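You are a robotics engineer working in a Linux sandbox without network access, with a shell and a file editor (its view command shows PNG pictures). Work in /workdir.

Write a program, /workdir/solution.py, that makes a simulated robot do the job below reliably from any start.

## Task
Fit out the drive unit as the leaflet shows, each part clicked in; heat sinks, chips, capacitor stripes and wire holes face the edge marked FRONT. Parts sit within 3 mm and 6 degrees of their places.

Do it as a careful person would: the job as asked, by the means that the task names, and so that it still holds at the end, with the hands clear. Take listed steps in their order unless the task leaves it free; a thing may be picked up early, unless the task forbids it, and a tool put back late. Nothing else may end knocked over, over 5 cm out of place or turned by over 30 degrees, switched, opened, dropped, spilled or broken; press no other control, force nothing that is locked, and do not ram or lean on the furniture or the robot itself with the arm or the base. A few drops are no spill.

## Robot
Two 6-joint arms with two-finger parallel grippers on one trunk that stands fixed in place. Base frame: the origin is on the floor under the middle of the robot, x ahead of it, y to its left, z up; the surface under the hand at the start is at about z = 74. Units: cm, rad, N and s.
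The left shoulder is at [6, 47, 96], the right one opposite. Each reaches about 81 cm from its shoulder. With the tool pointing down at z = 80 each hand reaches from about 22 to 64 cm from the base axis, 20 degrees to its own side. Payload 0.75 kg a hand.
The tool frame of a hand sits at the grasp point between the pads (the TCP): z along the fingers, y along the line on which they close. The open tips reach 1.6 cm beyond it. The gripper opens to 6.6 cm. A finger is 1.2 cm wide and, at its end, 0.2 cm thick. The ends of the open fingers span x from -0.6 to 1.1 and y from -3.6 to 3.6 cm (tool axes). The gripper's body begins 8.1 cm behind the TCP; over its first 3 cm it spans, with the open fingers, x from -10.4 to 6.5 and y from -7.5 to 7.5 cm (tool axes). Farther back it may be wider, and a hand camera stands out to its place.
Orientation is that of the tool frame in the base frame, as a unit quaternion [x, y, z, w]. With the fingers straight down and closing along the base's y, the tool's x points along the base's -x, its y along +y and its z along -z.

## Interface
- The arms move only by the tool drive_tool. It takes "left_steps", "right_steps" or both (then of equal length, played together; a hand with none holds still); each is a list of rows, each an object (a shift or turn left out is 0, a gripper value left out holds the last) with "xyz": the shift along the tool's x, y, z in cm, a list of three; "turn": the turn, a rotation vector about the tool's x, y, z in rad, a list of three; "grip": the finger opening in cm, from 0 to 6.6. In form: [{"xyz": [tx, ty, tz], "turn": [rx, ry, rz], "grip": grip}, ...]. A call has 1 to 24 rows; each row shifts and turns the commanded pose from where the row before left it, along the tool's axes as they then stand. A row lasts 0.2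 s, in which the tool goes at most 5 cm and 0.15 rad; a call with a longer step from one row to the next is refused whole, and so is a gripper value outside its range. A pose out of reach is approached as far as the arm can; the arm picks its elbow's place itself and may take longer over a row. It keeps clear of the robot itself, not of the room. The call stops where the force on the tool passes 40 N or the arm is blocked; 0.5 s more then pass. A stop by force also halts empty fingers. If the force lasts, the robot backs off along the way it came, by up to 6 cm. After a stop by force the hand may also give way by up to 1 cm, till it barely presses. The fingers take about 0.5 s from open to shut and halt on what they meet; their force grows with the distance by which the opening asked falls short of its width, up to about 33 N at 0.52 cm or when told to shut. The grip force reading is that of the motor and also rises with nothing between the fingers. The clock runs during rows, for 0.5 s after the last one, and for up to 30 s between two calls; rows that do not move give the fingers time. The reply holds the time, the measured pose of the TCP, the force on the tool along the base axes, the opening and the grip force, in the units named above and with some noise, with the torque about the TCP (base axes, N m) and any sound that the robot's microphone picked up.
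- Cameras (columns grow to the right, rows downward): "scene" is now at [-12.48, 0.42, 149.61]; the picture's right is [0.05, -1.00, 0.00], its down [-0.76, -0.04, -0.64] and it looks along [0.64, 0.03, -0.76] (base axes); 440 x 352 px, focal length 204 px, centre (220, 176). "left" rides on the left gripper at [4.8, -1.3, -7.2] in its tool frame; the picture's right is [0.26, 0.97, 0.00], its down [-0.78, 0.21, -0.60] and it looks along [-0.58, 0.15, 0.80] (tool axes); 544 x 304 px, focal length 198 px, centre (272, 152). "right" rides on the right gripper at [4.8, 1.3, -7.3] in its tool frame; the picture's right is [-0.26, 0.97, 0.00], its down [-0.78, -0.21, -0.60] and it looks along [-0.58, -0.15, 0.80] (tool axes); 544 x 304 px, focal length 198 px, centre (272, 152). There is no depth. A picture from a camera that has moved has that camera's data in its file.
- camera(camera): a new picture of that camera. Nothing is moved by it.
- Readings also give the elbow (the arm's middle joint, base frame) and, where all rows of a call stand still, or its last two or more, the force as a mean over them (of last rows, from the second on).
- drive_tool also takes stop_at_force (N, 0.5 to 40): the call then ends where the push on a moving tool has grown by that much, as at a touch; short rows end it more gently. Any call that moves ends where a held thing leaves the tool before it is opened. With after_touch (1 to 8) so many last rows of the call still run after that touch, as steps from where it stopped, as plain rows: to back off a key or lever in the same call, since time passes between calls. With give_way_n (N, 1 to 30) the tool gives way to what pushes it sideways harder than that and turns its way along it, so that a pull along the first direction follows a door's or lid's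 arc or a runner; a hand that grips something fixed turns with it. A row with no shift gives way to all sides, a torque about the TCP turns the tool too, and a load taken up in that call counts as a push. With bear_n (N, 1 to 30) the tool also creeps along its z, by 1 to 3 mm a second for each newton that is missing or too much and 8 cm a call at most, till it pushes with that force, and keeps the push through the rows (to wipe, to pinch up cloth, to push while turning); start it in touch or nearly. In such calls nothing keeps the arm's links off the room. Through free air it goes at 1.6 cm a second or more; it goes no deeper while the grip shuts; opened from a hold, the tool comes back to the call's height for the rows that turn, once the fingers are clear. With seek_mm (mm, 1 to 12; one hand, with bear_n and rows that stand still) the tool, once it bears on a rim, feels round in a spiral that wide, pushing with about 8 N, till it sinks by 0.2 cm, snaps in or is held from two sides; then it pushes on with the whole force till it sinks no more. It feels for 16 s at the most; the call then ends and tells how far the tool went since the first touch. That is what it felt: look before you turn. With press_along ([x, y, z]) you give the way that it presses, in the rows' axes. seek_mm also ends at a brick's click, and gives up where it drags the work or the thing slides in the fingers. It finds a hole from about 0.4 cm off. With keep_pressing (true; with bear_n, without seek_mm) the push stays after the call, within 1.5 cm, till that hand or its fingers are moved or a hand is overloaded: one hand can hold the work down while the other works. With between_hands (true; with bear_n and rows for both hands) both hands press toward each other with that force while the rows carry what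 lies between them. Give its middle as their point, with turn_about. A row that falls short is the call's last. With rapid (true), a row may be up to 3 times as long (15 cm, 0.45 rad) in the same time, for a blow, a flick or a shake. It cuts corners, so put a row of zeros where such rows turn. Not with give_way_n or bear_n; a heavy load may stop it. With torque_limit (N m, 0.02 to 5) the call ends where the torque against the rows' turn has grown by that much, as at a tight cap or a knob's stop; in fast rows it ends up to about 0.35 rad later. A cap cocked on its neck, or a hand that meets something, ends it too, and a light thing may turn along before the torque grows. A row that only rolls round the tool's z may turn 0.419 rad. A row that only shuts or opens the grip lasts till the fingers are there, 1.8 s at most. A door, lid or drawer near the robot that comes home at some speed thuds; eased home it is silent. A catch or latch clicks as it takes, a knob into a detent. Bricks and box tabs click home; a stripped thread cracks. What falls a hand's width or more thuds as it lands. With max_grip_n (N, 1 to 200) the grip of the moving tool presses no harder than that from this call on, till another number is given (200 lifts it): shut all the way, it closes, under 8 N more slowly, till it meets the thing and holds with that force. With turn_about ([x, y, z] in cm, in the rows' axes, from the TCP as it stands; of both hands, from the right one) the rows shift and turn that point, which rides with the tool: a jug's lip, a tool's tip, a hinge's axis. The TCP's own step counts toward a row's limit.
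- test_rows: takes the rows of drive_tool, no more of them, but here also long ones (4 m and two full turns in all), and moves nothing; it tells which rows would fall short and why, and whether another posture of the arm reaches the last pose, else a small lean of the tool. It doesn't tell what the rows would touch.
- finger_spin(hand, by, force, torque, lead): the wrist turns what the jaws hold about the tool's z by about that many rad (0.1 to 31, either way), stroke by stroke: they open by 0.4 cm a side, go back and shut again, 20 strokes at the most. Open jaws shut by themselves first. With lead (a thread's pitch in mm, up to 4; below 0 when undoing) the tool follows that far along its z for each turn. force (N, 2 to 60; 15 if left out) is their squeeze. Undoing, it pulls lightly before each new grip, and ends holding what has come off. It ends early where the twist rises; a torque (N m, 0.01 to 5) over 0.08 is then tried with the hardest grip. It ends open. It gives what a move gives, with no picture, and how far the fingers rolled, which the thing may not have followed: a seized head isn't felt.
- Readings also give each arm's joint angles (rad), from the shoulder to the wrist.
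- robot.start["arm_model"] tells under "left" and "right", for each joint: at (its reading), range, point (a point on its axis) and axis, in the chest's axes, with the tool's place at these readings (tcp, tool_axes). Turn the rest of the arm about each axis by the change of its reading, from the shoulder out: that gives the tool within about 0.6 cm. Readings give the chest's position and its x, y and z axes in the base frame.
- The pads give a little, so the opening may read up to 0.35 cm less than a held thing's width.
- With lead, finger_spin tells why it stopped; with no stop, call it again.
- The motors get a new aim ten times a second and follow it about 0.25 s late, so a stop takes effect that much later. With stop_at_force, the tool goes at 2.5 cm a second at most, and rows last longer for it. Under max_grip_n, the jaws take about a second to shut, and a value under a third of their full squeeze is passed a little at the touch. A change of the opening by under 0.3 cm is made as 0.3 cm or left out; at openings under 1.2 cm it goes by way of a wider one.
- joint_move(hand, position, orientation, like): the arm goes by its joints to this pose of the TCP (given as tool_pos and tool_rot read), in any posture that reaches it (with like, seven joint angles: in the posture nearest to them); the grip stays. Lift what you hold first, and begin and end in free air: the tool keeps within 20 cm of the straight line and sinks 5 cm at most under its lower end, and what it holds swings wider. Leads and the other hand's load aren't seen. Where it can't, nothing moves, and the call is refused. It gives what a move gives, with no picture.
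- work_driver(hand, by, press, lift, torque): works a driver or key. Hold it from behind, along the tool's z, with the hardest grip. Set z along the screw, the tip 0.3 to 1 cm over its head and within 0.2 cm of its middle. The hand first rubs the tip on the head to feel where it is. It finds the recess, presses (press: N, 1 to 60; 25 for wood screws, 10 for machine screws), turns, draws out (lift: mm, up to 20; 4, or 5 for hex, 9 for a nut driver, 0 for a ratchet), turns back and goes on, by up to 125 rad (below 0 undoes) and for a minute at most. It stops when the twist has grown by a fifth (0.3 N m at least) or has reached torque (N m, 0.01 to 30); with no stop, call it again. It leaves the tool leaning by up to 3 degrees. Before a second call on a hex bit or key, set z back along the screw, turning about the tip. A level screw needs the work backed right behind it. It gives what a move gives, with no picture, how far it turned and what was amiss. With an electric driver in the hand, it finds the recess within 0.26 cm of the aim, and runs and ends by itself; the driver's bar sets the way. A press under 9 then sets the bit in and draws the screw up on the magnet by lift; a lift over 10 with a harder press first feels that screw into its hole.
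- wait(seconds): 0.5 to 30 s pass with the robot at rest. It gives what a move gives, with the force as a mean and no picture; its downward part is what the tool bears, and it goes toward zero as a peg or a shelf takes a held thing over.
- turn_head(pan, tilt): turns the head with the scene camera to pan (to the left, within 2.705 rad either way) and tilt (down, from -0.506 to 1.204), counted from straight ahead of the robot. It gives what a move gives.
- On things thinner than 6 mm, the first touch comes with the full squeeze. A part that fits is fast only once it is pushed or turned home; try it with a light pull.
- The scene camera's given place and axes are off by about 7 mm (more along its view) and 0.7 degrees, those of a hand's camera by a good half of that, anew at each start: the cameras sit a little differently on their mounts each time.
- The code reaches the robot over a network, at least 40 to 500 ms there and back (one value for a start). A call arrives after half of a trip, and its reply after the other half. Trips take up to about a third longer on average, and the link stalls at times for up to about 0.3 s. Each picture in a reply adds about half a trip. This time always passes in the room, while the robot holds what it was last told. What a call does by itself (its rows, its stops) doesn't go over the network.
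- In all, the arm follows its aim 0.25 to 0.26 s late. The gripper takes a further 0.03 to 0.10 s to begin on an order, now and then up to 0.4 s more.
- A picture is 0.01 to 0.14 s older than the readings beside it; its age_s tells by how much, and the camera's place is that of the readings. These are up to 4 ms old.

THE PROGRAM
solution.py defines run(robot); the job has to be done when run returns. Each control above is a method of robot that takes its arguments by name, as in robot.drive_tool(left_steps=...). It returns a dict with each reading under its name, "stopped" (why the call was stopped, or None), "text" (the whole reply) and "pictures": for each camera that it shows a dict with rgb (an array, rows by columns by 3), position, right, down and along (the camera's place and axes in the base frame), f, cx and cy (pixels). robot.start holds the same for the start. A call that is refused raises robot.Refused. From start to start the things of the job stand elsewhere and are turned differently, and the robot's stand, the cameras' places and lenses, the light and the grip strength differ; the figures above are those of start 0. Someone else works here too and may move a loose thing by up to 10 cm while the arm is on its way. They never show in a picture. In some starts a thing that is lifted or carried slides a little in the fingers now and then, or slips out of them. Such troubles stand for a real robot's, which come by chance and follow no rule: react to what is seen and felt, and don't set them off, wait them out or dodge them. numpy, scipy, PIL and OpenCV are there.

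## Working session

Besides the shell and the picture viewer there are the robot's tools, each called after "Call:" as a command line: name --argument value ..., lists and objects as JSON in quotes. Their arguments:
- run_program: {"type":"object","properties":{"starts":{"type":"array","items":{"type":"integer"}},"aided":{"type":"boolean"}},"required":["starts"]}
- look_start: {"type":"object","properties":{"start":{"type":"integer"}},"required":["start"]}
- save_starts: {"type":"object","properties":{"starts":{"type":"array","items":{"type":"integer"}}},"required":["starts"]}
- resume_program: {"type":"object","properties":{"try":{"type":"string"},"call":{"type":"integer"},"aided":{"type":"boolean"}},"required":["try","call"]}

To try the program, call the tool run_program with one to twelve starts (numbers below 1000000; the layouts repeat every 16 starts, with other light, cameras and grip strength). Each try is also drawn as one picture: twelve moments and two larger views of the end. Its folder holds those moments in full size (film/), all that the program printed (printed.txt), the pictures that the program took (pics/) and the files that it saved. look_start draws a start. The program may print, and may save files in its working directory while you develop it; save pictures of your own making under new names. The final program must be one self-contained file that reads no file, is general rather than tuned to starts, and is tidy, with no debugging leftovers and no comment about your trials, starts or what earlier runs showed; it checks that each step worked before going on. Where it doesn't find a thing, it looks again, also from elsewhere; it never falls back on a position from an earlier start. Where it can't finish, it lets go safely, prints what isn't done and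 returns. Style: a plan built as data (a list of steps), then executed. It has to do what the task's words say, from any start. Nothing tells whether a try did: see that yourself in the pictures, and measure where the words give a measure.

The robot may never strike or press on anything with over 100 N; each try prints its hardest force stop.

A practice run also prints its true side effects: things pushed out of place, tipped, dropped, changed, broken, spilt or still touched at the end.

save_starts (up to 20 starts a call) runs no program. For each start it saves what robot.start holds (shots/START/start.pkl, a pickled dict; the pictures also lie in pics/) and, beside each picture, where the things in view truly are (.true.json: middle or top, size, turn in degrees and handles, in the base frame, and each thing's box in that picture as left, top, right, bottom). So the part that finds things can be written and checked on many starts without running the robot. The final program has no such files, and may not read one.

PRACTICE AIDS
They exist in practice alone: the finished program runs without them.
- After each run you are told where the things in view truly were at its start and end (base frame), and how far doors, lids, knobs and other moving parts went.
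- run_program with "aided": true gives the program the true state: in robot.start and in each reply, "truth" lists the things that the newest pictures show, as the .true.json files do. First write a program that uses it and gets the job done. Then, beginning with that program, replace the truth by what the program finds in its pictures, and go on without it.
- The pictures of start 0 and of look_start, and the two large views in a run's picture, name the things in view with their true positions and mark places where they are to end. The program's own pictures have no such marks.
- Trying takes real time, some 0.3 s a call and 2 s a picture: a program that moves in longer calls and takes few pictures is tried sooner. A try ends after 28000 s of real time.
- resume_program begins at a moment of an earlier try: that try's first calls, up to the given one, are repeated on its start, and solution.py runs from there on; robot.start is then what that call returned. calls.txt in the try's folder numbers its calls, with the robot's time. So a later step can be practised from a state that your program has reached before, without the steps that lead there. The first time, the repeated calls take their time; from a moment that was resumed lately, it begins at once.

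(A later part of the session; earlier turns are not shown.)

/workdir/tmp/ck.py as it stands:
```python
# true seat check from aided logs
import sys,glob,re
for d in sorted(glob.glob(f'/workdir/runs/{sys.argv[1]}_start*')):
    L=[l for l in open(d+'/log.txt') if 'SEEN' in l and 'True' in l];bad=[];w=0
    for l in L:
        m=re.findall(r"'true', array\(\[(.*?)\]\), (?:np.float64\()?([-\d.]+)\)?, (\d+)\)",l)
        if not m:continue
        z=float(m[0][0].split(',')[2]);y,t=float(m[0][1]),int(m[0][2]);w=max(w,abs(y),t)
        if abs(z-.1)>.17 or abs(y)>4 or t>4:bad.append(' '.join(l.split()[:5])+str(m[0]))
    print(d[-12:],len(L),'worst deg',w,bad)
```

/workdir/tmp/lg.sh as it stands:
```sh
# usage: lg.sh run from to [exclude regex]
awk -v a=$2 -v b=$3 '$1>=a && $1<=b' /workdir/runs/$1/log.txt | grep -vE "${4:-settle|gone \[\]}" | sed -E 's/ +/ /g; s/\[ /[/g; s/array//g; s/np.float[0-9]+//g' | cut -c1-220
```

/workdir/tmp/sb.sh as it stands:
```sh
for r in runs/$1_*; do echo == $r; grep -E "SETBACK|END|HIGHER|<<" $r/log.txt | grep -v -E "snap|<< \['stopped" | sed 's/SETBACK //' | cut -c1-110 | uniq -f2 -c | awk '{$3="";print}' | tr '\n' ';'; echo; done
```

Call:
run_program --starts '[187,195,196,197,199,200,201,202,203,219,204,205]' --aided true

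```text
start 187: the program ran to its end; ended at 1319 s after 795 calls; force stops 0; side effects: none; picture: runs/042_start187/film.png
truly, at the start (base frame, cm): drive unit middle [46.2, -0.5, 76.0], turned 37.0 degrees; power card middle [52.5, 37.0, 77.0], turned -90.0 degrees; power card middle [52.5, 30.0, 77.0], turned -90.0 degrees; power card middle [52.5, 23.0, 77.0], turned -90.0 degrees; control card middle [47.0, 27.0, 77.0], turned -90.0 degrees; relay middle [58.2, 19.7, 75.8], turned -65.0 degrees; relay middle [62.9, 36.0, 75.8], turned 117.0 degrees; relay middle [25.5, 29.5, 75.8], turned 29.0 degrees; capacitor middle [42.4, -23.3, 76.0], turned 176.0 degrees; capacitor middle [49.8, -29.2, 76.0], turned -156.0 degrees; choke middle [53.8, -22.0, 75.2], turned -72.0 degrees; choke middle [36.2, -20.9, 75.2], turned 47.0 degrees; blue fuse middle [36.0, 50.9, 74.4], turned 146.0 degrees; red fuse middle [56.8, 28.6, 74.4], turned 90.0 degrees; yellow fuse middle [55.4, 47.4, 74.4], turned -32.0 degrees; three-way terminal block middle [31.2, -32.0, 75.3], turned -121.0 degrees
truly, at the end (base frame, cm): drive unit middle [42.7, 0.2, 76.0], turned 38.0 degrees; power card middle [36.1, 3.3, 79.2], turned 38.0 degrees; power card middle [41.3, 7.3, 79.2], turned 37.0 degrees; power card middle [30.9, -0.7, 79.2], turned 37.0 degrees; control card middle [46.6, 11.8, 79.3], turned 37.0 degrees; relay middle [40.4, 1.0, 78.5], turned 38.0 degrees; relay middle [32.8, -4.9, 78.5], turned 38.0 degrees; relay middle [36.6, -2.0, 78.5], turned 38.0 degrees; capacitor middle [49.6, 8.3, 78.7], turned 37.0 degrees; capacitor middle [45.0, 4.7, 78.7], turned 38.0 degrees; choke middle [52.5, 4.5, 77.9], turned -51.0 degrees; choke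 middle [47.9, 0.9, 77.9], turned -52.0 degrees; blue fuse middle [35.6, -8.6, 78.3], turned -143.0 degrees; red fuse middle [39.4, -5.7, 78.3], turned -142.0 degrees; yellow fuse middle [43.3, -2.8, 78.3], turned 38.0 degrees; three-way terminal block middle [38.7, -12.2, 78.0], turned 37.0 degrees
All parts are clicked in.

start 195: the program ran to its end; ended at 1351 s after 883 calls; force stops 0; side effects: none; picture: runs/042_start195/film.png
truly, at the start (base frame, cm): drive unit middle [48.0, 2.0, 76.0], turned -4.0 degrees; power card middle [57.5, 32.0, 77.0], turned -90.0 degrees; power card middle [57.5, 25.0, 77.0], turned -90.0 degrees; power card middle [57.5, 18.0, 77.0], turned -90.0 degrees; control card middle [52.0, 22.0, 77.0], turned -90.0 degrees; relay middle [67.4, 38.8, 75.8], turned -154.0 degrees; relay middle [55.6, 38.8, 74.9], turned 141.0 degrees; relay middle [48.8, -12.2, 75.8], turned 28.0 degrees; capacitor middle [48.5, -21.7, 76.0], turned -79.0 degrees; capacitor middle [64.8, -28.2, 76.0], turned -121.0 degrees; choke middle [38.2, -33.0, 75.2], turned -49.0 degrees; blue fuse middle [32.0, 21.7, 74.4], turned 124.0 degrees; red fuse middle [62.4, 20.5, 74.4], turned -142.0 degrees; yellow fuse middle [74.9, 31.4, 74.4], turned -31.0 degrees; three-way terminal block middle [54.0, -18.1, 75.3], turned 42.0 degrees; five-way terminal block middle [62.3, -17.1, 75.3], turned -119.0 degrees
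truly, at the end (base frame, cm): drive unit middle [48.0, 2.0, 76.0], turned -3.0 degrees; power card middle [38.4, 9.0, 79.2], turned -4.0 degrees; power card middle [45.0, 8.6, 79.3], turned -3.0 degrees; power card middle [51.6, 8.2, 79.2], turned -3.0 degrees; relay middle [41.9, 4.3, 78.5], turned 177.0 degrees; relay middle [46.7, 4.0, 78.4], turned -3.0 degrees; relay middle [37.2, 4.6, 78.5], turned -3.0 degrees; capacitor middle [52.6, 3.9, 78.7], turned -3.0 degrees; yellow fuse middle [46.5, -0.7, 78.3], turned 177.0 degrees
All parts are clicked in.

start 196: the program ran to its end; ended at 1317 s after 816 calls; force stops 0; side effects: none; picture: runs/042_start196/film.png
truly, at the start (base frame, cm): drive unit middle [47.6, -7.6, 76.0], turned -87.0 degrees; power card middle [57.5, 32.0, 77.0], turned -90.0 degrees; power card middle [57.5, 25.0, 77.0], turned -90.0 degrees; power card middle [57.5, 18.0, 77.0], turned -90.0 degrees; control card middle [52.0, 22.0, 77.0], turned -90.0 degrees; relay middle [33.4, 18.2, 75.8], turned 2.0 degrees; relay middle [45.9, 44.1, 75.8], turned 42.0 degrees; relay middle [65.0, 22.3, 75.8], turned -167.0 degrees; capacitor middle [51.8, -30.8, 76.0], turned 36.0 degrees; capacitor middle [57.2, -27.1, 76.0], turned -85.0 degrees; choke middle [62.2, -12.8, 75.2], turned -85.0 degrees; choke middle [61.9, -44.2, 75.2], turned 144.0 degrees; blue fuse middle [32.2, -1.6, 74.4], turned 109.0 degrees; red fuse middle [54.7, 11.7, 74.7], turned 65.0 degrees; three-way terminal block middle [71.6, -27.9, 75.3], turned -156.0 degrees; five-way terminal block middle [40.6, -34.4, 75.3], turned -46.0 degrees
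truly, at the end (base frame, cm): drive unit middle [47.6, -7.6, 76.0], turned -87.0 degrees; power card middle [54.2, -10.5, 79.2], turned -88.0 degrees; power card middle [53.7, 2.7, 79.2], turned -87.0 degrees; power card middle [54.0, -4.0, 79.3], turned -88.0 degrees; control card middle [54.9, -17.4, 79.2], turned -88.0 degrees; relay middle [49.6, -6.1, 78.4], turned -88.0 degrees; capacitor middle [50.0, -12.0, 78.7], turned -88.0 degrees; capacitor middle [50.3, -17.8, 78.7], turned -89.0 degrees; choke middle [45.5, -18.0, 77.9], turned -177.0 degrees; choke middle [45.2, -12.2, 77.9], turned 92.0 degrees; yellow fuse middle [44.9, -6.4, 78.3], turned -87.0 degrees; five-way terminal block middle [40.0, -4.0, 78.0], turned -87.0 degrees; two-way terminal block middle [40.3, -10.5, 78.0], turned -87.0 degrees; four-way terminal block middle [40.6, -17.0, 78.0], turned -88.0 degrees
All parts are clicked in.

start 197: the program ran to its end; ended at 1486 s after 834 calls; force stops 0; side effects: none; picture: runs/042_start197/film.png
truly, at the start (base frame, cm): drive unit middle [45.3, -4.8, 76.0], turned -90.0 degrees; power card middle [52.5, 32.0, 77.0], turned -90.0 degrees; power card middle [52.5, 25.0, 77.0], turned -90.0 degrees; power card middle [52.5, 18.0, 77.0], turned -90.0 degrees; control card middle [47.0, 22.0, 77.0], turned -90.0 degrees; relay middle [60.1, 12.5, 75.8], turned 99.0 degrees; relay middle [60.9, -8.3, 75.8], turned 100.0 degrees; relay middle [37.8, 11.4, 75.4], turned 1.0 degrees; capacitor middle [49.3, -25.3, 76.0], turned -153.0 degrees; capacitor middle [44.7, -44.5, 76.0], turned -95.0 degrees; choke middle [27.2, -6.1, 75.2], turned -158.0 degrees; choke middle [41.7, -27.4, 75.2], turned 94.0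 degrees; blue fuse middle [58.8, 22.5, 74.4], turned -7.0 degrees; red fuse middle [49.1, 44.2, 74.4], turned -48.0 degrees; yellow fuse middle [66.4, 26.5, 74.4], turned -20.0 degrees; three-way terminal block middle [53.3, -32.9, 75.3], turned 142.0 degrees
truly, at the end (base frame, cm): drive unit middle [45.3, -4.7, 76.0], turned -90.0 degrees; power card middle [51.8, -8.0, 79.2], turned -91.0 degrees; power card middle [51.9, 5.2, 79.2], turned -90.0 degrees; power card middle [51.8, -1.4, 79.2], turned -90.0 degrees; control card middle [52.1, -14.9, 79.2], turned -91.0 degrees; relay middle [47.4, 6.2, 78.4], turned 89.0 degrees; capacitor middle [47.4, -15.1, 78.7], turned -90.0 degrees; choke middle [42.6, -15.0, 77.9], turned 180.0 degrees; choke middle [42.7, -9.2, 77.9], turned -1.0 degrees; blue fuse middle [42.7, 6.3, 78.3], turned -90.0 degrees; yellow fuse middle [42.6, -3.3, 78.3], turned 90.0 degrees; five-way terminal block middle [37.9, -0.7, 78.0], turned -91.0 degrees; four-way terminal block middle [37.8, -13.7, 78.0], turned -91.0 degrees
All parts are clicked in.

start 199: the program ran to its end; ended at 1058 s after 700 calls; force stops 0; side effects: none; picture: runs/042_start199/film.png
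truly, at the start (base frame, cm): drive unit middle [29.7, -4.5, 76.0], turned -89.0 degrees; power card middle [42.5, 32.0, 77.0], turned -90.0 degrees; power card middle [42.5, 25.0, 77.0], turned -90.0 degrees; power card middle [42.5, 18.0, 77.0], turned -90.0 degrees; control card middle [37.0, 22.0, 77.0], turned -90.0 degrees; relay middle [57.8, 29.5, 75.8], turned 146.0 degrees; relay middle [51.9, 13.2, 75.8], turned -78.0 degrees; relay middle [34.2, 38.9, 74.9], turned 112.0 degrees; capacitor middle [37.3, -22.8, 76.0], turned 173.0 degrees; capacitor middle [40.2, -34.1, 76.0], turned 142.0 degrees; choke middle [46.1, -30.4, 75.2], turned 112.0 degrees; choke middle [46.5, -4.6, 75.2], turned 63.0 degrees; blue fuse middle [36.4, 45.4, 74.4], turned 102.0 degrees; red fuse middle [50.0, 25.3, 74.4], turned -114.0 degrees; yellow fuse middle [28.2, 12.9, 74.8], turned -83.0 degrees; three-way terminal block middle [43.0, -23.5, 75.3], turned 179.0 degrees
truly, at the end (base frame, cm): drive unit middle [29.7, -4.5, 76.0], turned -89.0 degrees; power card middle [36.2, -0.9, 79.2], turned -89.0 degrees; power card middle [36.1, 5.7, 79.2], turned -88.0 degrees; power card middle [36.3, -7.5, 79.3], turned -89.0 degrees; control card middle [36.7, -14.4, 79.2], turned -88.0 degrees; relay middle [31.5, 6.6, 78.4], turned -89.0 degrees; relay middle [31.6, 1.8, 78.4], turned 91.0 degrees; relay middle [31.7, -3.0, 78.4], turned -89.0 degrees; capacitor middle [32.1, -14.7, 78.7], turned -89.0 degrees; capacitor middle [32.0, -8.9, 78.7], turned -88.0 degrees; choke middle [27.2, -9.0, 77.9], turned 1.0 degrees; choke middle [27.3, -14.8, 77.9], turned 2.0 degrees; blue fuse middle [26.8, 6.4, 78.4], turned -89.0 degrees; red fuse middle [26.9, 1.7, 78.3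], turned -89.0 degrees; yellow fuse middle [27.0, -3.1, 78.3], turned -89.0 degrees; three-way terminal block middle [22.1, 6.2, 78.0], turned -89.0 degrees
All parts are clicked in.

start 200: the program ran to its end; ended at 1318 s after 778 calls; force stops 0; side effects: none; picture: runs/042_start200/film.png
truly, at the start (base frame, cm): drive unit middle [48.4, -9.9, 76.0], turned 2.0 degrees; power card middle [52.5, 32.0, 77.0], turned -90.0 degrees; power card middle [52.5, 25.0, 77.0], turned -90.0 degrees; power card middle [52.5, 18.0, 77.0], turned -90.0 degrees; control card middle [47.0, 22.0, 77.0], turned -90.0 degrees; relay middle [60.1, 9.2, 75.8], turned 55.0 degrees; relay middle [67.5, 31.7, 75.8], turned -20.0 degrees; relay middle [60.0, 14.9, 75.8], turned -163.0 degrees; capacitor middle [52.1, -29.0, 76.0], turned -139.0 degrees; capacitor middle [44.4, -32.5, 76.0], turned -93.0 degrees; choke middle [40.2, -24.3, 75.2], turned 55.0 degrees; choke middle [67.6, -33.8, 75.2], turned 156.0 degrees; blue fuse middle [42.2, 6.2, 74.4], turned -161.0 degrees; red fuse middle [26.4, 16.0, 74.4], turned -142.0 degrees; yellow fuse middle [50.7, 6.0, 74.4], turned -71.0 degrees; three-way terminal block middle [26.1, -9.2, 75.3], turned 123.0 degrees
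truly, at the end (base frame, cm): drive unit middle [48.4, -9.9, 76.0], turned 2.0 degrees; power card middle [51.3, -3.4, 79.3], turned 1.0 degrees; power card middle [44.8, -3.6, 79.2], turned 1.0 degrees; power card middle [38.2, -3.8, 79.3], turned 2.0 degrees; relay middle [42.1, -8.1, 78.4], turned 3.0 degrees; relay middle [46.9, -8.0, 78.4], turned -179.0 degrees; relay middle [37.3, -8.3, 78.4], turned -178.0 degrees; capacitor middle [52.8, -7.6, 78.7], turned 2.0 degrees; capacitor middle [58.6, -7.4, 78.7], turned 1.0 degrees; choke middle [53.0, -12.4, 77.9], turned 2.0 degrees; choke middle [58.7, -12.2, 77.9], turned -178.0 degrees; red fuse middle [42.2, -12.8, 78.3], turned 3.0 degrees; yellow fuse middle [47.1, -12.7, 78.3], turned 2.0 degrees; three-way terminal block middle [37.8, -17.7, 78.0], turned 3.0 degrees; five-way terminal block middle [44.6, -17.5, 78.0], turned 2.0 degrees; four-way terminal block middle [57.6, -17.0, 78.0], turned 2.0 degrees
All parts are clicked in.

start 201: the program ran to its end; ended at 1360 s after 844 calls; force stops 0; side effects: none; picture: runs/042_start201/film.png
truly, at the start (base frame, cm): drive unit middle [54.0, 0.5, 76.0], turned -89.0 degrees; power card middle [52.5, 37.0, 77.0], turned -90.0 degrees; power card middle [52.5, 30.0, 77.0], turned -90.0 degrees; power card middle [52.5, 23.0, 77.0], turned -90.0 degrees; control card middle [47.0, 27.0, 77.0], turned -90.0 degrees; relay middle [68.8, 39.5, 75.8], turned 172.0 degrees; relay middle [35.8, 11.7, 75.8], turned -173.0 degrees; relay middle [43.6, 18.2, 76.2], turned 102.0 degrees; capacitor middle [34.3, -12.7, 76.0], turned -45.0 degrees; capacitor middle [56.7, -18.6, 76.0], turned -69.0 degrees; choke middle [57.4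, -23.4, 75.2], turned 2.0 degrees; choke middle [26.9, -3.5, 75.2], turned -1.0 degrees; blue fuse middle [26.9, 10.2, 74.4], turned 130.0 degrees; red fuse middle [57.1, 24.9, 75.6], turned 0.0 degrees; yellow fuse middle [34.8, 2.4, 74.4], turned 129.0 degrees; three-way terminal block middle [29.9, -39.0, 75.3], turned -114.0 degrees
truly, at the end (base frame, cm): drive unit middle [53.6, -3.1, 76.0], turned -90.0 degrees; power card middle [60.0, 7.0, 79.2], turned -89.0 degrees; power card middle [60.1, -6.3, 79.2], turned -91.0 degrees; power card middle [60.0, 0.4, 79.2], turned -90.0 degrees; control card middle [60.5, -13.1, 79.2], turned -90.0 degrees; relay middle [55.6, -1.7, 78.4], turned -89.0 degrees; relay middle [55.5, 3.1, 78.4], turned -91.0 degrees; capacitor middle [55.8, -7.6, 78.7], turned -90.0 degrees; capacitor middle [55.8, -13.4, 78.7], turned -90.0 degrees; choke middle [51.0, -13.4, 77.9], turned -90.0 degrees; choke middle [51.0, -7.6, 77.9], turned -180.0 degrees; red fuse middle [50.8, 3.1, 78.3], turned -89.0 degrees; yellow fuse middle [50.9, -1.7, 78.3], turned 89.0 degrees; three-way terminal block middle [46.1, 7.7, 78.0], turned -90.0 degrees; five-way terminal block middle [46.1, 0.9, 78.0], turned -90.0 degrees; four-way terminal block middle [46.2, -12.1, 78.0], turned -90.0 degrees
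All parts are clicked in.

start 202: the program ran to its end; ended at 1289 s after 849 calls; force stops 0; side effects: none; picture: runs/042_start202/film.png
truly, at the start (base frame, cm): drive unit middle [43.3, -4.8, 76.0], turned -108.0 degrees; power card middle [57.5, 32.0, 77.0], turned -90.0 degrees; power card middle [57.5, 25.0, 77.0], turned -90.0 degrees; power card middle [57.5, 18.0, 77.0], turned -90.0 degrees; control card middle [52.0, 22.0, 77.0], turned -90.0 degrees; relay middle [34.5, 42.4, 75.8], turned 84.0 degrees; relay middle [64.5, 23.6, 75.8], turned 78.0 degrees; relay middle [61.0, 8.8, 75.8], turned -180.0 degrees; capacitor middle [67.3, -22.7, 76.0], turned 110.0 degrees; capacitor middle [45.4, -36.4, 76.0], turned 76.0 degrees; choke middle [59.8, -26.7, 75.2], turned 56.0 degrees; choke middle [67.7, -31.1, 75.2], turned 43.0 degrees; blue fuse middle [30.1, 32.3, 74.4], turned -130.0 degrees; red fuse middle [32.3, 15.5, 74.4], turned -52.0 degrees; yellow fuse middle [65.4, 31.8, 74.4], turned 157.0 degrees; three-way terminal block middle [67.3, -15.2, 75.3], turned -180.0 degrees
truly, at the end (base frame, cm): drive unit middle [43.3, -4.8, 76.0], turned -108.0 degrees; power card middle [52.5, 2.8, 79.3], turned -107.0 degrees; power card middle [50.5, -3.5, 79.2], turned -108.0 degrees; power card middle [48.5, -9.9, 79.4], turned -108.0 degrees; control card middle [46.8, -16.5, 79.2], turned -108.0 degrees; relay middle [47.1, 0.5, 78.4], turned 73.0 degrees; capacitor middle [42.3, -15.3, 78.7], turned -107.0 degrees; capacitor middle [44.1, -9.8, 78.7], turned -108.0 degrees; choke middle [39.5, -8.3, 77.9], turned -17.0 degrees; choke middle [37.7, -13.9, 77.9], turned -17.0 degrees; blue fuse middle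 [44.0, 6.5, 78.3], turned -108.0 degrees; red fuse middle [42.6, 1.9, 78.3], turned 71.0 degrees; yellow fuse middle [41.2, -2.7, 78.3], turned 72.0 degrees; five-way terminal block middle [37.5, 1.2, 78.0], turned -108.0 degrees; four-way terminal block middle [33.5, -11.2, 78.0], turned -108.0 degrees
All parts are clicked in.

start 203: the program ran to its end; ended at 1556 s after 849 calls; force stops 0; side effects: none; picture: runs/042_start203/film.png
truly, at the start (base frame, cm): drive unit middle [46.2, -0.5, 76.0], turned 37.0 degrees; power card middle [52.5, 37.0, 77.0], turned -90.0 degrees; power card middle [52.5, 30.0, 77.0], turned -90.0 degrees; power card middle [52.5, 23.0, 77.0], turned -90.0 degrees; control card middle [47.0, 27.0, 77.0], turned -90.0 degrees; relay middle [58.3, 19.7, 75.8], turned -65.0 degrees; relay middle [62.9, 35.9, 75.8], turned 117.0 degrees; relay middle [25.6, 29.5, 75.8], turned 29.0 degrees; capacitor middle [42.4, -23.3, 76.0], turned 176.0 degrees; capacitor middle [49.8, -29.2, 76.0], turned -156.0 degrees; choke middle [53.8, -22.0, 75.2], turned -72.0 degrees; choke middle [36.2, -20.9, 75.2], turned 47.0 degrees; blue fuse middle [36.1, 50.9, 74.4], turned 146.0 degrees; red fuse middle [56.8, 28.6, 74.4], turned 90.0 degrees; yellow fuse middle [55.4, 47.3, 74.4], turned -32.0 degrees; three-way terminal block middle [31.2, -32.0, 75.3], turned -121.0 degrees
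truly, at the end (base frame, cm): drive unit middle [44.4, -2.3, 76.0], turned 36.0 degrees; power card middle [43.2, 4.8, 79.2], turned 36.0 degrees; power card middle [37.9, 0.9, 79.2], turned 36.0 degrees; power card middle [32.6, -3.0, 79.2], turned 36.0 degrees; control card middle [48.5, 9.2, 79.2], turned 36.0 degrees; relay middle [34.4, -7.2, 78.5], turned -143.0 degrees; relay middle [38.3, -4.4, 78.5], turned 37.0 degrees; relay middle [42.1, -1.5, 78.4], turned 36.0 degrees; capacitor middle [46.8, 2.1, 78.7], turned 35.0 degrees; capacitor middle [51.4, 5.6, 78.7], turned 37.0 degrees; choke middle [54.3, 1.7, 77.9], turned 37.0 degrees; choke middle [49.6, -1.7, 77.9], turned -144.0 degrees; blue fuse middle [37.2, -11.0, 78.3], turned 36.0 degrees; red fuse middle [41.0, -8.2, 78.3], turned -144.0 degrees; yellow fuse middle [44.9, -5.3, 78.3], turned -144.0 degrees; three-way terminal block middle [40.1, -14.7, 78.0], turned 36.0 degrees
All parts are clicked in.

start 219: the program ran to its end; ended at 1222 s after 846 calls; force stops 0; side effects: none; picture: runs/042_start219/film.png
truly, at the start (base frame, cm): drive unit middle [46.2, -0.5, 76.0], turned 37.0 degrees; power card middle [52.5, 37.0, 77.0], turned -90.0 degrees; power card middle [52.5, 30.0, 77.0], turned -90.0 degrees; power card middle [52.5, 23.0, 77.0], turned -90.0 degrees; control card middle [47.0, 27.0, 77.0], turned -90.0 degrees; relay middle [58.3, 19.7, 75.8], turned -65.0 degrees; relay middle [62.9, 35.9, 75.8], turned 117.0 degrees; relay middle [25.6, 29.5, 75.8], turned 29.0 degrees; capacitor middle [42.4, -23.3, 76.0], turned 176.0 degrees; capacitor middle [49.8, -29.2, 76.0], turned -156.0 degrees; choke middle [53.8, -22.0, 75.2], turned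 -72.0 degrees; choke middle [36.2, -20.9, 75.2], turned 47.0 degrees; blue fuse middle [36.1, 50.9, 74.4], turned 146.0 degrees; red fuse middle [56.8, 28.6, 74.4], turned 90.0 degrees; three-way terminal block middle [31.2, -32.0, 75.3], turned -121.0 degrees; five-way terminal block middle [33.4, -41.6, 75.3], turned -144.0 degrees
truly, at the end (base frame, cm): drive unit middle [46.2, -0.5, 76.0], turned 37.0 degrees; power card middle [44.9, 6.6, 79.2], turned 36.0 degrees; power card middle [34.3, -1.3, 79.2], turned 37.0 degrees; power card middle [39.6, 2.7, 79.2], turned 36.0 degrees; control card middle [50.3, 11.0, 79.3], turned 36.0 degrees; relay middle [40.1, -2.6, 78.5], turned -144.0 degrees; relay middle [36.2, -5.5, 78.4], turned 36.0 degrees; relay middle [43.9, 0.2, 78.5], turned 36.0 degrees; capacitor middle [48.5, 3.9, 78.7], turned 36.0 degrees; choke middle [51.4, 0.1, 77.9], turned -53.0 degrees; blue fuse middle [39.0, -9.3, 78.3], turned 37.0 degrees; yellow fuse middle [46.7, -3.5, 78.3], turned -143.0 degrees; three-way terminal block middle [42.0, -12.9, 78.0], turned 36.0 degrees; five-way terminal block middle [47.4, -8.8, 78.0], turned 37.0 degrees
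All parts are clicked in.

start 204: the program ran to its end; ended at 1263 s after 764 calls; force stops 0; side effects: none; picture: runs/042_start204/film.png
truly, at the start (base frame, cm): drive unit middle [44.0, -5.0, 76.0], turned -90.0 degrees; power card middle [52.5, 32.0, 77.0], turned -90.0 degrees; power card middle [52.5, 25.0, 77.0], turned -90.0 degrees; power card middle [52.5, 18.0, 77.0], turned -90.0 degrees; control card middle [47.0, 22.0, 77.0], turned -90.0 degrees; relay middle [46.8, 39.0, 75.4], turned -159.0 degrees; relay middle [30.9, 26.2, 75.8], turned 123.0 degrees; relay middle [57.8, -1.2, 75.8], turned 21.0 degrees; capacitor middle [34.8, -25.4, 76.0], turned 11.0 degrees; capacitor middle [43.6, -35.6, 76.0], turned -5.0 degrees; choke middle [63.3, -28.1, 75.2], turned 24.0 degrees; choke middle [56.6, -35.6, 75.2], turned -25.0 degrees; blue fuse middle [64.9, 41.4, 74.4], turned -19.0 degrees; red fuse middle [60.1, 33.0, 74.4], turned 24.0 degrees; yellow fuse middle [29.8, 8.4, 74.4], turned 159.0 degrees; three-way terminal block middle [62.7, -36.4, 75.3], turned 101.0 degrees
truly, at the end (base frame, cm): drive unit middle [44.1, -5.0, 76.0], turned -90.0 degrees; power card middle [50.5, -1.6, 79.3], turned -90.0 degrees; power card middle [50.6, -8.2, 79.2], turned -89.0 degrees; power card middle [50.5, 5.0, 79.2], turned -90.0 degrees; control card middle [50.9, -15.1, 79.2], turned -90.0 degrees; relay middle [46.1, 1.2, 78.4], turned 89.0 degrees; relay middle [46.1, 6.0, 78.4], turned -90.0 degrees; relay middle [46.1, -3.6, 78.4], turned 89.0 degrees; capacitor middle [46.3, -15.3, 78.7], turned -86.0 degrees; capacitor middle [46.3, -9.5, 78.7], turned -90.0 degrees; choke middle [41.5, -15.3, 77.9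], turned 1.0 degrees; choke middle [41.5, -9.5, 77.9], turned 180.0 degrees; blue fuse middle [41.4, 6.0, 78.3], turned 89.0 degrees; red fuse middle [41.4, 1.2, 78.3], turned 89.0 degrees; yellow fuse middle [41.4, -3.6, 78.3], turned 89.0 degrees; three-way terminal block middle [36.7, 5.8, 78.0], turned -90.0 degrees
All parts are clicked in.

start 205: the program ran to its end; ended at 3246 s after 1820 calls; force stops 0; side effects: none; picture: runs/042_start205/film.png
truly, at the start (base frame, cm): drive unit middle [50.9, -1.0, 76.0], turned -88.0 degrees; power card middle [57.5, 37.0, 77.0], turned -90.0 degrees; power card middle [57.5, 30.0, 77.0], turned -90.0 degrees; power card middle [57.5, 23.0, 77.0], turned -90.0 degrees; control card middle [52.0, 27.0, 77.0], turned -90.0 degrees; relay middle [64.5, 39.3, 75.8], turned -55.0 degrees; relay middle [45.0, 15.4, 75.4], turned 149.0 degrees; relay middle [35.9, 12.4, 75.8], turned -170.0 degrees; capacitor middle [51.7, -19.5, 76.0], turned 113.0 degrees; capacitor middle [56.3, -29.2, 76.0], turned -40.0 degrees; choke middle [38.6, -19.2, 75.2], turned 109.0 degrees; choke middle [47.2, -26.3, 75.2], turned -67.0 degrees; blue fuse middle [32.2, 44.3, 74.4], turned 154.0 degrees; red fuse middle [34.9, 30.0, 74.4], turned -175.0 degrees; yellow fuse middle [30.5, 22.9, 74.4], turned 41.0 degrees; three-way terminal block middle [63.3, -37.6, 75.3], turned -97.0 degrees
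truly, at the end (base frame, cm): drive unit middle [50.3, -1.1, 76.0], turned -86.0 degrees; power card middle [68.4, 5.5, 74.6], turned -86.0 degrees; power card middle [56.1, 9.3, 79.2], turned -86.0 degrees; power card middle [56.5, 2.7, 79.2], turned -86.0 degrees; control card middle [52.0, 27.0, 77.0], turned -90.0 degrees; relay middle [64.5, 39.3, 75.8], turned -55.0 degrees; relay middle [45.0, 15.4, 75.4], turned 149.0 degrees; relay middle [35.9, 12.4, 75.8], turned -170.0 degrees; capacitor middle [51.7, -19.5, 76.0], turned 113.0 degrees; capacitor middle [56.3, -29.2, 76.0], turned -40.0 degrees; choke middle [38.6, -19.2, 75.2], turned 109.0 degrees; choke middle [47.2, -26.3, 75.2], turned -67.0 degrees; blue fuse middle [32.2, 44.3, 74.4], turned 154.0 degrees; red fuse middle [34.9, 30.0, 74.4], turned -175.0 degrees; yellow fuse middle [30.5, 22.9, 74.4], turned 41.0 degrees; three-way terminal block middle [63.3, -37.6, 75.3], turned -97.0 degrees
Not clicked in: power card, control card, relay, relay, relay, capacitor, capacitor, choke, choke, blue fuse, red fuse, yellow fuse, 3-way terminal block, 5-way terminal block, 2-way terminal block, 4-way terminal block
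```

```bash
cd /workdir; cp /tmp/final_040.py solution.py; sh tmp/sb.sh 042; python3 tmp/ck.py 042
```

```text
== runs/042_start187
2 431  the choke is not where it was;1 795  END [] cpu 74.31;
== runs/042_start195
1 649  the yellow fuse may have slid;1 883  END [] cpu 107.6;
== runs/042_start196
1 85  stopped in row 7 (left hand): the held thing left the tool; the commanded pose is now the measured one;1 97  the power card may have slid;1 245  HIGHER 0.0 -1.56;1 276  the relay may have slid;1 816  END [] cpu 83.42;
== runs/042_start197
1 229  HIGHER 0.0 -1.67;1 834  END [] cpu 87.71;
== runs/042_start199
1 130  the power card may have slid;1 700  END [] cpu 88.56;
== runs/042_start200
1 196  HIGHER 0.0 1.66;1 778  END [] cpu 68.53;
== runs/042_start201
1 261  HIGHER 0.0 -1.61;1 783  the 2-way terminal block may have slid;1 844  END [] cpu 65.44;
== runs/042_start202
1 178  HIGHER 0.0 -1.78;1 251  HIGHER 0.0 -1.52;1 594  the red fuse may have slid;1 764  the 5-way terminal block may have slid;1 849  END [] cpu 94.67;
== runs/042_start203
1 367  the capacitor is not where it was;1 474  the choke did not click in;1 849  END [] cpu 82.99;
== runs/042_start204
1 189  the control card may have slid;1 212  HIGHER 0.0 -2.34;1 764  END [] cpu 72.06;
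== runs/042_start205
1 88  << ['heard: pop'];1 193  the power card is not where it was;1 220  the fingers missed the power card;14 223  no hand gets at the power card;1 1820  END ['power card', 'control card', 'relay', 'relay', 'relay', 'capacitor', 'capacitor', 'choke', 'ch;
== runs/042_start219
1 166  the control card may have slid;1 846  END [] cpu 76.17;
042_start187 18 worst deg 3 []
042_start195 18 worst deg 3 []
042_start196 18 worst deg 2 []
042_start197 18 worst deg 2.0 []
042_start199 18 worst deg 4 []
042_start200 18 worst deg 3 []
042_start201 18 worst deg 2 []
042_start202 18 worst deg 4 []
042_start203 18 worst deg 2 []
042_start204 18 worst deg 4.0 []
042_start205 3 worst deg 1 ["89 137 SEEN power card(' 0.14, -0.6 ,  1.5 ', '0.0', '0')"]
042_start219 18 worst deg 2 []
```

```bash
cd /workdir && grep -E "SETBACK|SEEN|plan|move|scant|TOWED|shut|INSPECTED" runs/042_start205/log.txt | sed -E 's/ +/ /g; s/\[ /[/g; s/array//g; s/np.float[0-9]+//g' | cut -c1-190 | head -70
```

```text
55 90 plan 0 1.44 pick 0.51 skew 0.0 left close[0. 1. 0.] along[0.5 0. -0.87] tip[0.3 -0.5 3.5]
65 108 shut 1.14 1.23 [-0.05 0.12 0.15 0.25 0.07 0.39]
68 112 move 0 0.94 0
89 137 SEEN power card True [0.2 0.3 1.44 0.62 -0.06 -0.15] lean 29.84 [('true', ([0.14, -0.6 , 1.5 ]), 0.0, 0)]
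109 172 TOWED [-3.31 1.33 0. ] [-1.61 -3.2 0.04 0.03 0.19 -0.73]
109 172 plan 0 1.15 pick 0.35 skew 0.0 left close[0. 1. 0.] along[0.38 0. -0.92] tip[0.2 -0.5 3.4]
119 191 shut 1.14 1.23 [-0. 0.03 0.09 -0.14 0.2 0.13]
122 195 move 0 0.85 0
143 218 SEEN power card True [0.01 0.03 0.01 -0.38 0.25 0.05] lean 21.53 [('true', ([0.03, -0.69, 0. ]), 0.0, 1)]
145 222 plan 0 2.73 pick 0.72 skew 0.0 left close[0. 1. 0.] along[0.61 0. -0.79] tip[0.3 -0.5 3.5]
153 231 shut 1.12 1.23 [-0.03 0.06 -0.08 0.32 0.09 0.36]
156 235 move 0 2.09 0
185 266 SEEN power card True [0.05 0.01 -0.04 -0.49 0.19 0.84] lean 37.27 [('true', ([0.05, -0.65, 0. ]), 0.0, 0)]
187 270 plan 2 9.71 pick 2.99 skew 0.0 left close[0. -1. 0.] along[0.61 0. -0.79] tip[-1.3 -0.5 3.5]
190 278 scant 0 10.84 pick 10.84 skew 0.0 ('left', 'close[0. -1. 0.] along[-0.83 0. 0.56] tip[2.3 -1. 2.5]')
193 290 SETBACK the power card is not where it was
201 303 scant 0 inf pick inf skew None None
201 303 scant 0.7 16.1 pick 16.1 skew -36.0 ('left', 'close[-1. 0. 0.] along[0. -0.75 -0.66] tip[0. -0.2 3.9]')
203 313 scant 0 inf pick inf skew None None
203 313 scant 0.7 16.9 pick 16.9 skew -36.0 ('left', 'close[-1. 0. 0.] along[0. -0.79 -0.61] tip[0. 0. 4.]')
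218 336 shut 0.0 5.34 [-0.05 0.72 0.29 -0.57 -0.1 -0.34]
220 340 SETBACK the fingers missed the power card
221 341 scant 0 inf pick inf skew None None
221 341 scant 0.7 18.1 pick 18.1 skew -36.0 ('left', 'close[-1. 0. 0.] along[0. -0.79 -0.61] tip[0. 0. 4.]')
223 348 scant 0 inf pick inf skew None None
223 348 scant 0.7 inf pick inf skew None None
223 348 scant 1.4 inf pick inf skew None None
223 348 SETBACK no hand gets at the power card
367 588 scant 0 inf pick inf skew None None
367 588 scant 0.7 inf pick inf skew None None
367 588 scant 1.4 inf pick inf skew None None
367 588 SETBACK no hand gets at the power card
499 821 scant 0 inf pick inf skew None None
499 821 scant 0.7 inf pick inf skew None None
499 821 scant 1.4 inf pick inf skew None None
499 821 SETBACK no hand gets at the power card
613 1017 scant 0 inf pick inf skew None None
613 1017 scant 0.7 inf pick inf skew None None
613 1017 scant 1.4 inf pick inf skew None None
613 1017 SETBACK no hand gets at the power card
729 1225 scant 0 inf pick inf skew None None
729 1225 scant 0.7 inf pick inf skew None None
729 1225 scant 1.4 inf pick inf skew None None
729 1225 SETBACK no hand gets at the power card
838 1421 scant 0 inf pick inf skew None None
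838 1421 scant 0.7 inf pick inf skew None None
838 1421 scant 1.4 inf pick inf skew None None
838 1421 SETBACK no hand gets at the power card
961 1650 scant 0 inf pick inf skew None None
961 1650 scant 0.7 inf pick inf skew None None
961 1650 scant 1.4 inf pick inf skew None None
961 1650 SETBACK no hand gets at the power card
1082 1866 scant 0 inf pick inf skew None None
1082 1866 scant 0.7 inf pick inf skew None None
1082 1866 scant 1.4 inf pick inf skew None None
1082 1866 SETBACK no hand gets at the power card
1197 2068 scant 0 inf pick inf skew None None
1197 2068 scant 0.7 inf pick inf skew None None
1197 2068 scant 1.4 inf pick inf skew None None
1197 2068 SETBACK no hand gets at the power card
1318 2289 scant 0 inf pick inf skew None None
1318 2289 scant 0.7 inf pick inf skew None None
1318 2289 scant 1.4 inf pick inf skew None None
1318 2289 SETBACK no hand gets at the power card
1451 2540 scant 0 inf pick inf skew None None
1451 2540 scant 0.7 inf pick inf skew None None
1451 2540 scant 1.4 inf pick inf skew None None
1451 2540 SETBACK no hand gets at the power card
1581 2788 scant 0 inf pick inf skew None None
1581 2788 scant 0.7 inf pick inf skew None None
```

```bash
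cd /workdir && sh tmp/lg.sh 042_start205 70 110 'gone \[\]|hold firm'; sh tmp/lg.sh 042_start205 186 202 'settle|gone \[\]|board|tray'; grep -n "def press" -A52 src/f_body.py; grep -n "def note" -A22 src/f_body.py; grep -n "def relax" -A12 src/f_body.py;  grep -n "def lift" -A16 src/f_body.py
```

```text
70 115 board 0.43 6.77 [0.04 -0.01 -0.2 0.1 0.27 0.61]
70 115 board 0.77 5.54 [1.47 2.71 0.07 0.41 -0.1 2.15]
71 118 settle [-0. 0.05 -3.19] [-0.04 -0.01 0.04]
72 120 settle [0.46 -0.16 1.17] [-0.98 -0.74 0.46]
73 121 settle [-0.24 0.23 -0.64] [0.75 0.56 -0.32]
74 123 settle [0.13 0.11 0.06] [-0.11 0.17 0.15]
75 123 board 0.77 3.81 [0.03 0.02 0.02 -0.34 0.01 -0.25]
75 123 settle [0.21 0.04 -1.11] [0.23 0.14 0.32]
76 125 settle [-0.1 0.14 -0.8 ] [0.34 0.3 -0.51]
77 126 settle [-0.1 -0.14 0.02] [-0.1 -0.06 -0.31]
78 127 settle [-0.17 0.01 0.01] [0.18 0.03 -0.22]
78 127 over [0.02 0.16 1.69 0.26 -0.03 -0.1 ]
79 128 press [-0.08 0.04 1.27] load 0.0 -1.1 0.22
80 128 press [-0.09 0.02 1.24] load 0.0 -0.1 0.22
81 130 press [-0.09 0.08 0.93] load 0.0 -1.5 0.22
82 130 press [0.01 0.06 0.8 ] load 0.0 -0.2 0.22
83 132 press [0.03 0.05 0.79] load 0.7 0.7 0.22
84 132 press [0.05 0.05 0.76] load 0.8 0.8 0.22
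85 133 press [0.09 0.02 0.47] load 0.33 6.3 0.22
86 134 << ['heard: snap']
86 134 press [0.09 0.02 0.1 ] load 0.0 5.7 0.3
87 135 press [0.1 0.01 -0.05] load 1.01 9.1 0.3
88 137 << ['heard: pop']
89 137 SEEN power card True [0.2 0.3 1.44 0.62 -0.06 -0.15] lean 29.84 [('true', ([0.14, -0.6 , 1.5 ]), 0.0, 0)]
93 142 board 0.7 19.39 [0.07 0.04 -0.09 1.03 0.04 -0.02]
93 142 LOOKED power card True 0.91 2.24 [-0.04 0.07 0.84 -0.84 -0.05 1.01] 0.85
93 142 STEP Step(part='power card', x=-10.0, y=7.2) cpu 17.19
93 142 tow [-3.38 1.23 0. ] 1 1.12 0.04 close[1. 0. 0.] along[0. 0.38 -0.92] tip[-1.4 -2.3 3. ]
97 152 board 0.73 4.02 [0.21 0.21 -0.05 -0.13 -0.46 0.09]
98 154 settle [0.07 0.1 -0.22] [0.31 0.69 0.07]
98 154 settle [0.52 0.13 -2.48] [0.31 0.69 0.07]
99 156 settle [0.02 -0.11 -0.1 ] [-0.25 -0.08 0.37]
101 159 towing [-0.12 -0.18 -0.02] 3.36 [21.6, 17.0, -4.5]
102 162 towing [-1. -0.21 0.02] 3.36 [19.2, 8.5, -4.6]
103 164 towing [-2. 0.23 0.02] 3.36 [19.1, 3.6, -1.8]
104 166 towing [-2.98 0.87 0.03] 3.38 [19.6, 4.6, -1.6]
105 168 towing [-3.42 1.18 0.05] 3.38 [14.0, -1.1, -0.9]
109 172 board 0.76 1.09 [-0.06 0.11 -0.04 -0.04 -0.24 -0.77]
109 172 TOWED [-3.31 1.33 0. ] [-1.61 -3.2 0.04 0.03 0.19 -0.73]
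109 172 plan 0 1.15 pick 0.35 skew 0.0 left close[0. 1. 0.] along[0.38 0. -0.92] tip[0.2 -0.5 3.4]
187 270 STEP Step(part='power card', x=3.2, y=7.2) cpu 24.49
187 270 plan 2 9.71 pick 2.99 skew 0.0 left close[0. -1. 0.] along[0.61 0. -0.79] tip[-1.3 -0.5 3.5]
190 278 wanted ('power card', 0.59, 1.0, ([-0.41, -1.27, 0.88, -128.6 , 9.33, -119.24]), 1)
190 278 blob [56.43 17.96 75.5 ] None
190 278 cost 2.99 inf sunk 0.0
190 278 scant 0 10.84 pick 10.84 skew 0.0 ('left', 'close[0. -1. 0.] along[-0.83 0. 0.56] tip[2.3 -1. 2.5]')
193 290 wanted None
193 290 SETBACK the power card is not where it was
193 290 look at [59.33 5.89 77.35] 0
195 293 look at [58.7 28.39 76.8 ] 0
197 296 slot power card 0 [57.64 30.34 76.67] 0.57 -3.15
197 296 slot power card 0 [58.56 23.62 76.77] 0.3 -2.2
197 296 slot power card 2 [41.87 29.89 76.92] 0.05 -1.25
197 296 slot power card 3 [56.1 20.84 76.61] 0.26 -2.03
197 296 look at [31.82 23.88 75.5 ] 0
199 299 slot power card 1 [41.79 37.52 76.93] 0.56 -0.31
199 299 slot power card 2 [39.4 22.56 76.99] 0.51 -4.09
199 299 slot power card 2 [41.61 29.92 77.2 ] 0.39 -4.16
199 299 slot power card 2 [40.93 36.5 77. ] 0.57 -4.09
199 299 slot power card 3 [42.86 20.03 76.8 ] 0.26 -1.69
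199 299 look at [68.68 8.83 75.5 ] 0
201 303 blob [68.81 8.34 75.5 ] ('power card', ([68.7 , 8.93, 74.86]), 'up', ([-0.02, 1. , 0.02]), 0.83, 4.4, 4)
201 303 scant 0 inf pick inf skew None None
201 303 scant 0.7 16.1 pick 16.1 skew -36.0 ('left', 'close[-1. 0. 0.] along[0. -0.75 -0.66] tip[0. -0.2 3.9]')
173:    def press(self, arm, foot, goal, force, beyond=1.0, rim=-1.0, free=np.inf):
174-        """Steers a point of the hand down past a rim to a goal and pushes until it clicks, up to a force and a depth.
175-
176-        It gives up where it is held up above the height down to which the way should be free.
177-        """
178-        sink, push = arm.change_for(foot, -Z), -arm.slopes(foot)[2] / STIFFNESS
179-        lead, spring, clicks = arm.lead, sink[1] / push[1], self.clicks
180-        load, share, pauses, owed = 0.0, 0.8, 5, -0.5 * arm.strain * (0, 0, 1, 0, 0, 0)
181-        for _ in range(32):
182-            miss, clicked = goal - carry(arm.pose, foot), self.clicks > clicks
183-            steering = load < 4 and -miss[2] > rim - 0.35
184-            step = 0.22 if steering else 0.3 if load < 5 else 0.45
185-            if steering and pauses and -miss[2] < rim + 0.45 and norm(miss[:2]) > 0.14:
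186-                step, pauses = 0.04, pauses - 1
187-            aside = arm.change_for(foot, 0.75 * miss[:2] * steering)
188-            play = np.clip(arm.strain + 8 * aside, -PLAY, PLAY) - arm.strain
189-            ahead = step * (share * sink + (1 - share) * spring * push * (load > 1))
190-            change = aside + play * (1, 0, 0, 0, 0, 0) + owed + ahead
191-            change[1] = step * sink[1]
192-            self.turn(arm, change, 2)
193-            felt, sunk = arm.push - 2, goal[2] - miss[2] - carry(arm.pose, foot)[2]
194-            gained = max(0.0, min(load + (step - sunk) * spring, felt)) - load
195-            load, share = load + gained, np.clip(sunk / step, 0.15, 0.9) if step > 0.1 else 0.7
196-            owed = gained * push + (sunk * sink - ahead) * (not steering)
197-            LOG('  press', carry(arm.pose, foot) - goal, 'load', load, felt, step)  #D
198-            held_up = load > 9 and -miss[2] - sunk > free
199-            # After a click under a light push, one more step makes sure that the part is fully home.
200-            home = clicked or self.clicks > clicks and load > 14
201-            if home or held_up or load > force or felt > force + 6 or miss[2] + sunk > beyond:
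202-                break
203-        self.relax(arm, lead)
204-
205-    def lift(self, arm):
206-        """Raises a hand, first with a light pull; tells whether what it holds came along."""
207-        start, lead = arm.pose, arm.lead
208-        pull, rest = partial(self.glide, arm, shifted(start, 1.3 * Z)), partial(self.relax, arm, lead)
209-        for move in (pull, pull, rest) * 2:
210-            move()
211-            if arm.pose[2, 3] > start[2, 3] + 0.55:
212-                self.glide(arm, shifted(start, LIFT * Z))
213-                return True
214-        return False
215-
216-    def viewpoint(self, arm, place, distance=10.0, unlike=()):
217-        """A clear pose from which the arm's camera sees a place, not along the given lines of sight; or None."""
218-        away = place - arm.shoulder
219-        tilts, spins = (a.ravel() * DEG for a in np.meshgrid(np.arange(-15, 76, 15), np.arange(0, 360, 20)))
220-        rots = rot_z(np.arctan2(away[1], away[0])) @ turns(1, -tilts) @ turns(2, spins) @ DOWN
221-        poses = poses_of(place - rots @ (0.9 - 0.08 * distance, 0, distance), rots)
222-        joints = arm.joints_for(poses)
223-        costs = 3 * tilts ** 2 + 0.4 * np.abs(joints - arm.joints).max(1)
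224-        sights = place - (poses @ arm.mount)[:, :3, 3]
225-        for sight in unlike:
29:    def note(self, reply):
30-        for arm in self.arms:
31-            arm.note(reply)
32-            if reply['stopped']:
33-                arm.aim, arm.strain = arm.reading, np.zeros(6)
34-        self.clicks += 'snap' in reply['text']
35-        if re.search(r'\bpop\b', reply['text']):
36-            self.pops.append(min((arm.pose[:3, 3] for arm in self.arms), key=self.room.off_board))
37-        return reply
38-
39-    def play(self, arm, rows, **options):
40-        try:
41-            return self.note(self.robot.drive_tool(**{f'{arm.name}_steps': rows}, **options))
42-        except self.robot.Refused as refusal:
43-            raise Setback(str(refusal)) from None
44-
45-    def drive(self, arm, aims, grip=None):
46-        """Plays commanded poses, one to a row."""
47-        for first in range(0, len(aims), 24):
48-            poses = [arm.aim, *aims[first:first + 24]]
49-            steps = [step_between(a, b).tolist() for a, b in zip(poses, poses[1:])]
50-            rows = [dict(xyz=step[:3], turn=step[3:]) for step in steps]
51-            if grip is not None and first == 0:
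147:    def relax(self, arm, lead):
148-        """Stops pushing, given the lead that the arm had in free air."""
149-        self.turn(arm, arm.angles(arm.reading) + lead - arm.angles(arm.aim), 3)
150-        arm.strain = np.zeros(6)
151-
152-    def settle(self, arm, pose, point=TIP, within=(0.1, 0.1, 0.12), moves=8):
153-        """Brings a point of the hand to where it would be at a pose, or as low as it gets without pushing."""
154-        lead, free = arm.lead, max(arm.push, 2.5)
155-        for move in range(moves):
156-            miss = carry(pose, point) - carry(arm.pose, point)
157-            off = miss / within / max(1, 0.4 * move)
158-            LOG('  settle', miss, dstep(arm.pose, pose)[3:])  #D
159-            if norm(miss / (0.4, 0.4, 0.9)) > 1 or apart(arm.pose, pose)[1] > 2 * DEG:
205:    def lift(self, arm):
206-        """Raises a hand, first with a light pull; tells whether what it holds came along."""
207-        start, lead = arm.pose, arm.lead
208-        pull, rest = partial(self.glide, arm, shifted(start, 1.3 * Z)), partial(self.relax, arm, lead)
209-        for move in (pull, pull, rest) * 2:
210-            move()
211-            if arm.pose[2, 3] > start[2, 3] + 0.55:
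212-                self.glide(arm, shifted(start, LIFT * Z))
213-                return True
214-        return False
215-
216-    def viewpoint(self, arm, place, distance=10.0, unlike=()):
217-        """A clear pose from which the arm's camera sees a place, not along the given lines of sight; or None."""
218-        away = place - arm.shoulder
219-        tilts, spins = (a.ravel() * DEG for a in np.meshgrid(np.arange(-15, 76, 15), np.arange(0, 360, 20)))
220-        rots = rot_z(np.arctan2(away[1], away[0])) @ turns(1, -tilts) @ turns(2, spins) @ DOWN
221-        poses = poses_of(place - rots @ (0.9 - 0.08 * distance, 0, distance), rots)
```

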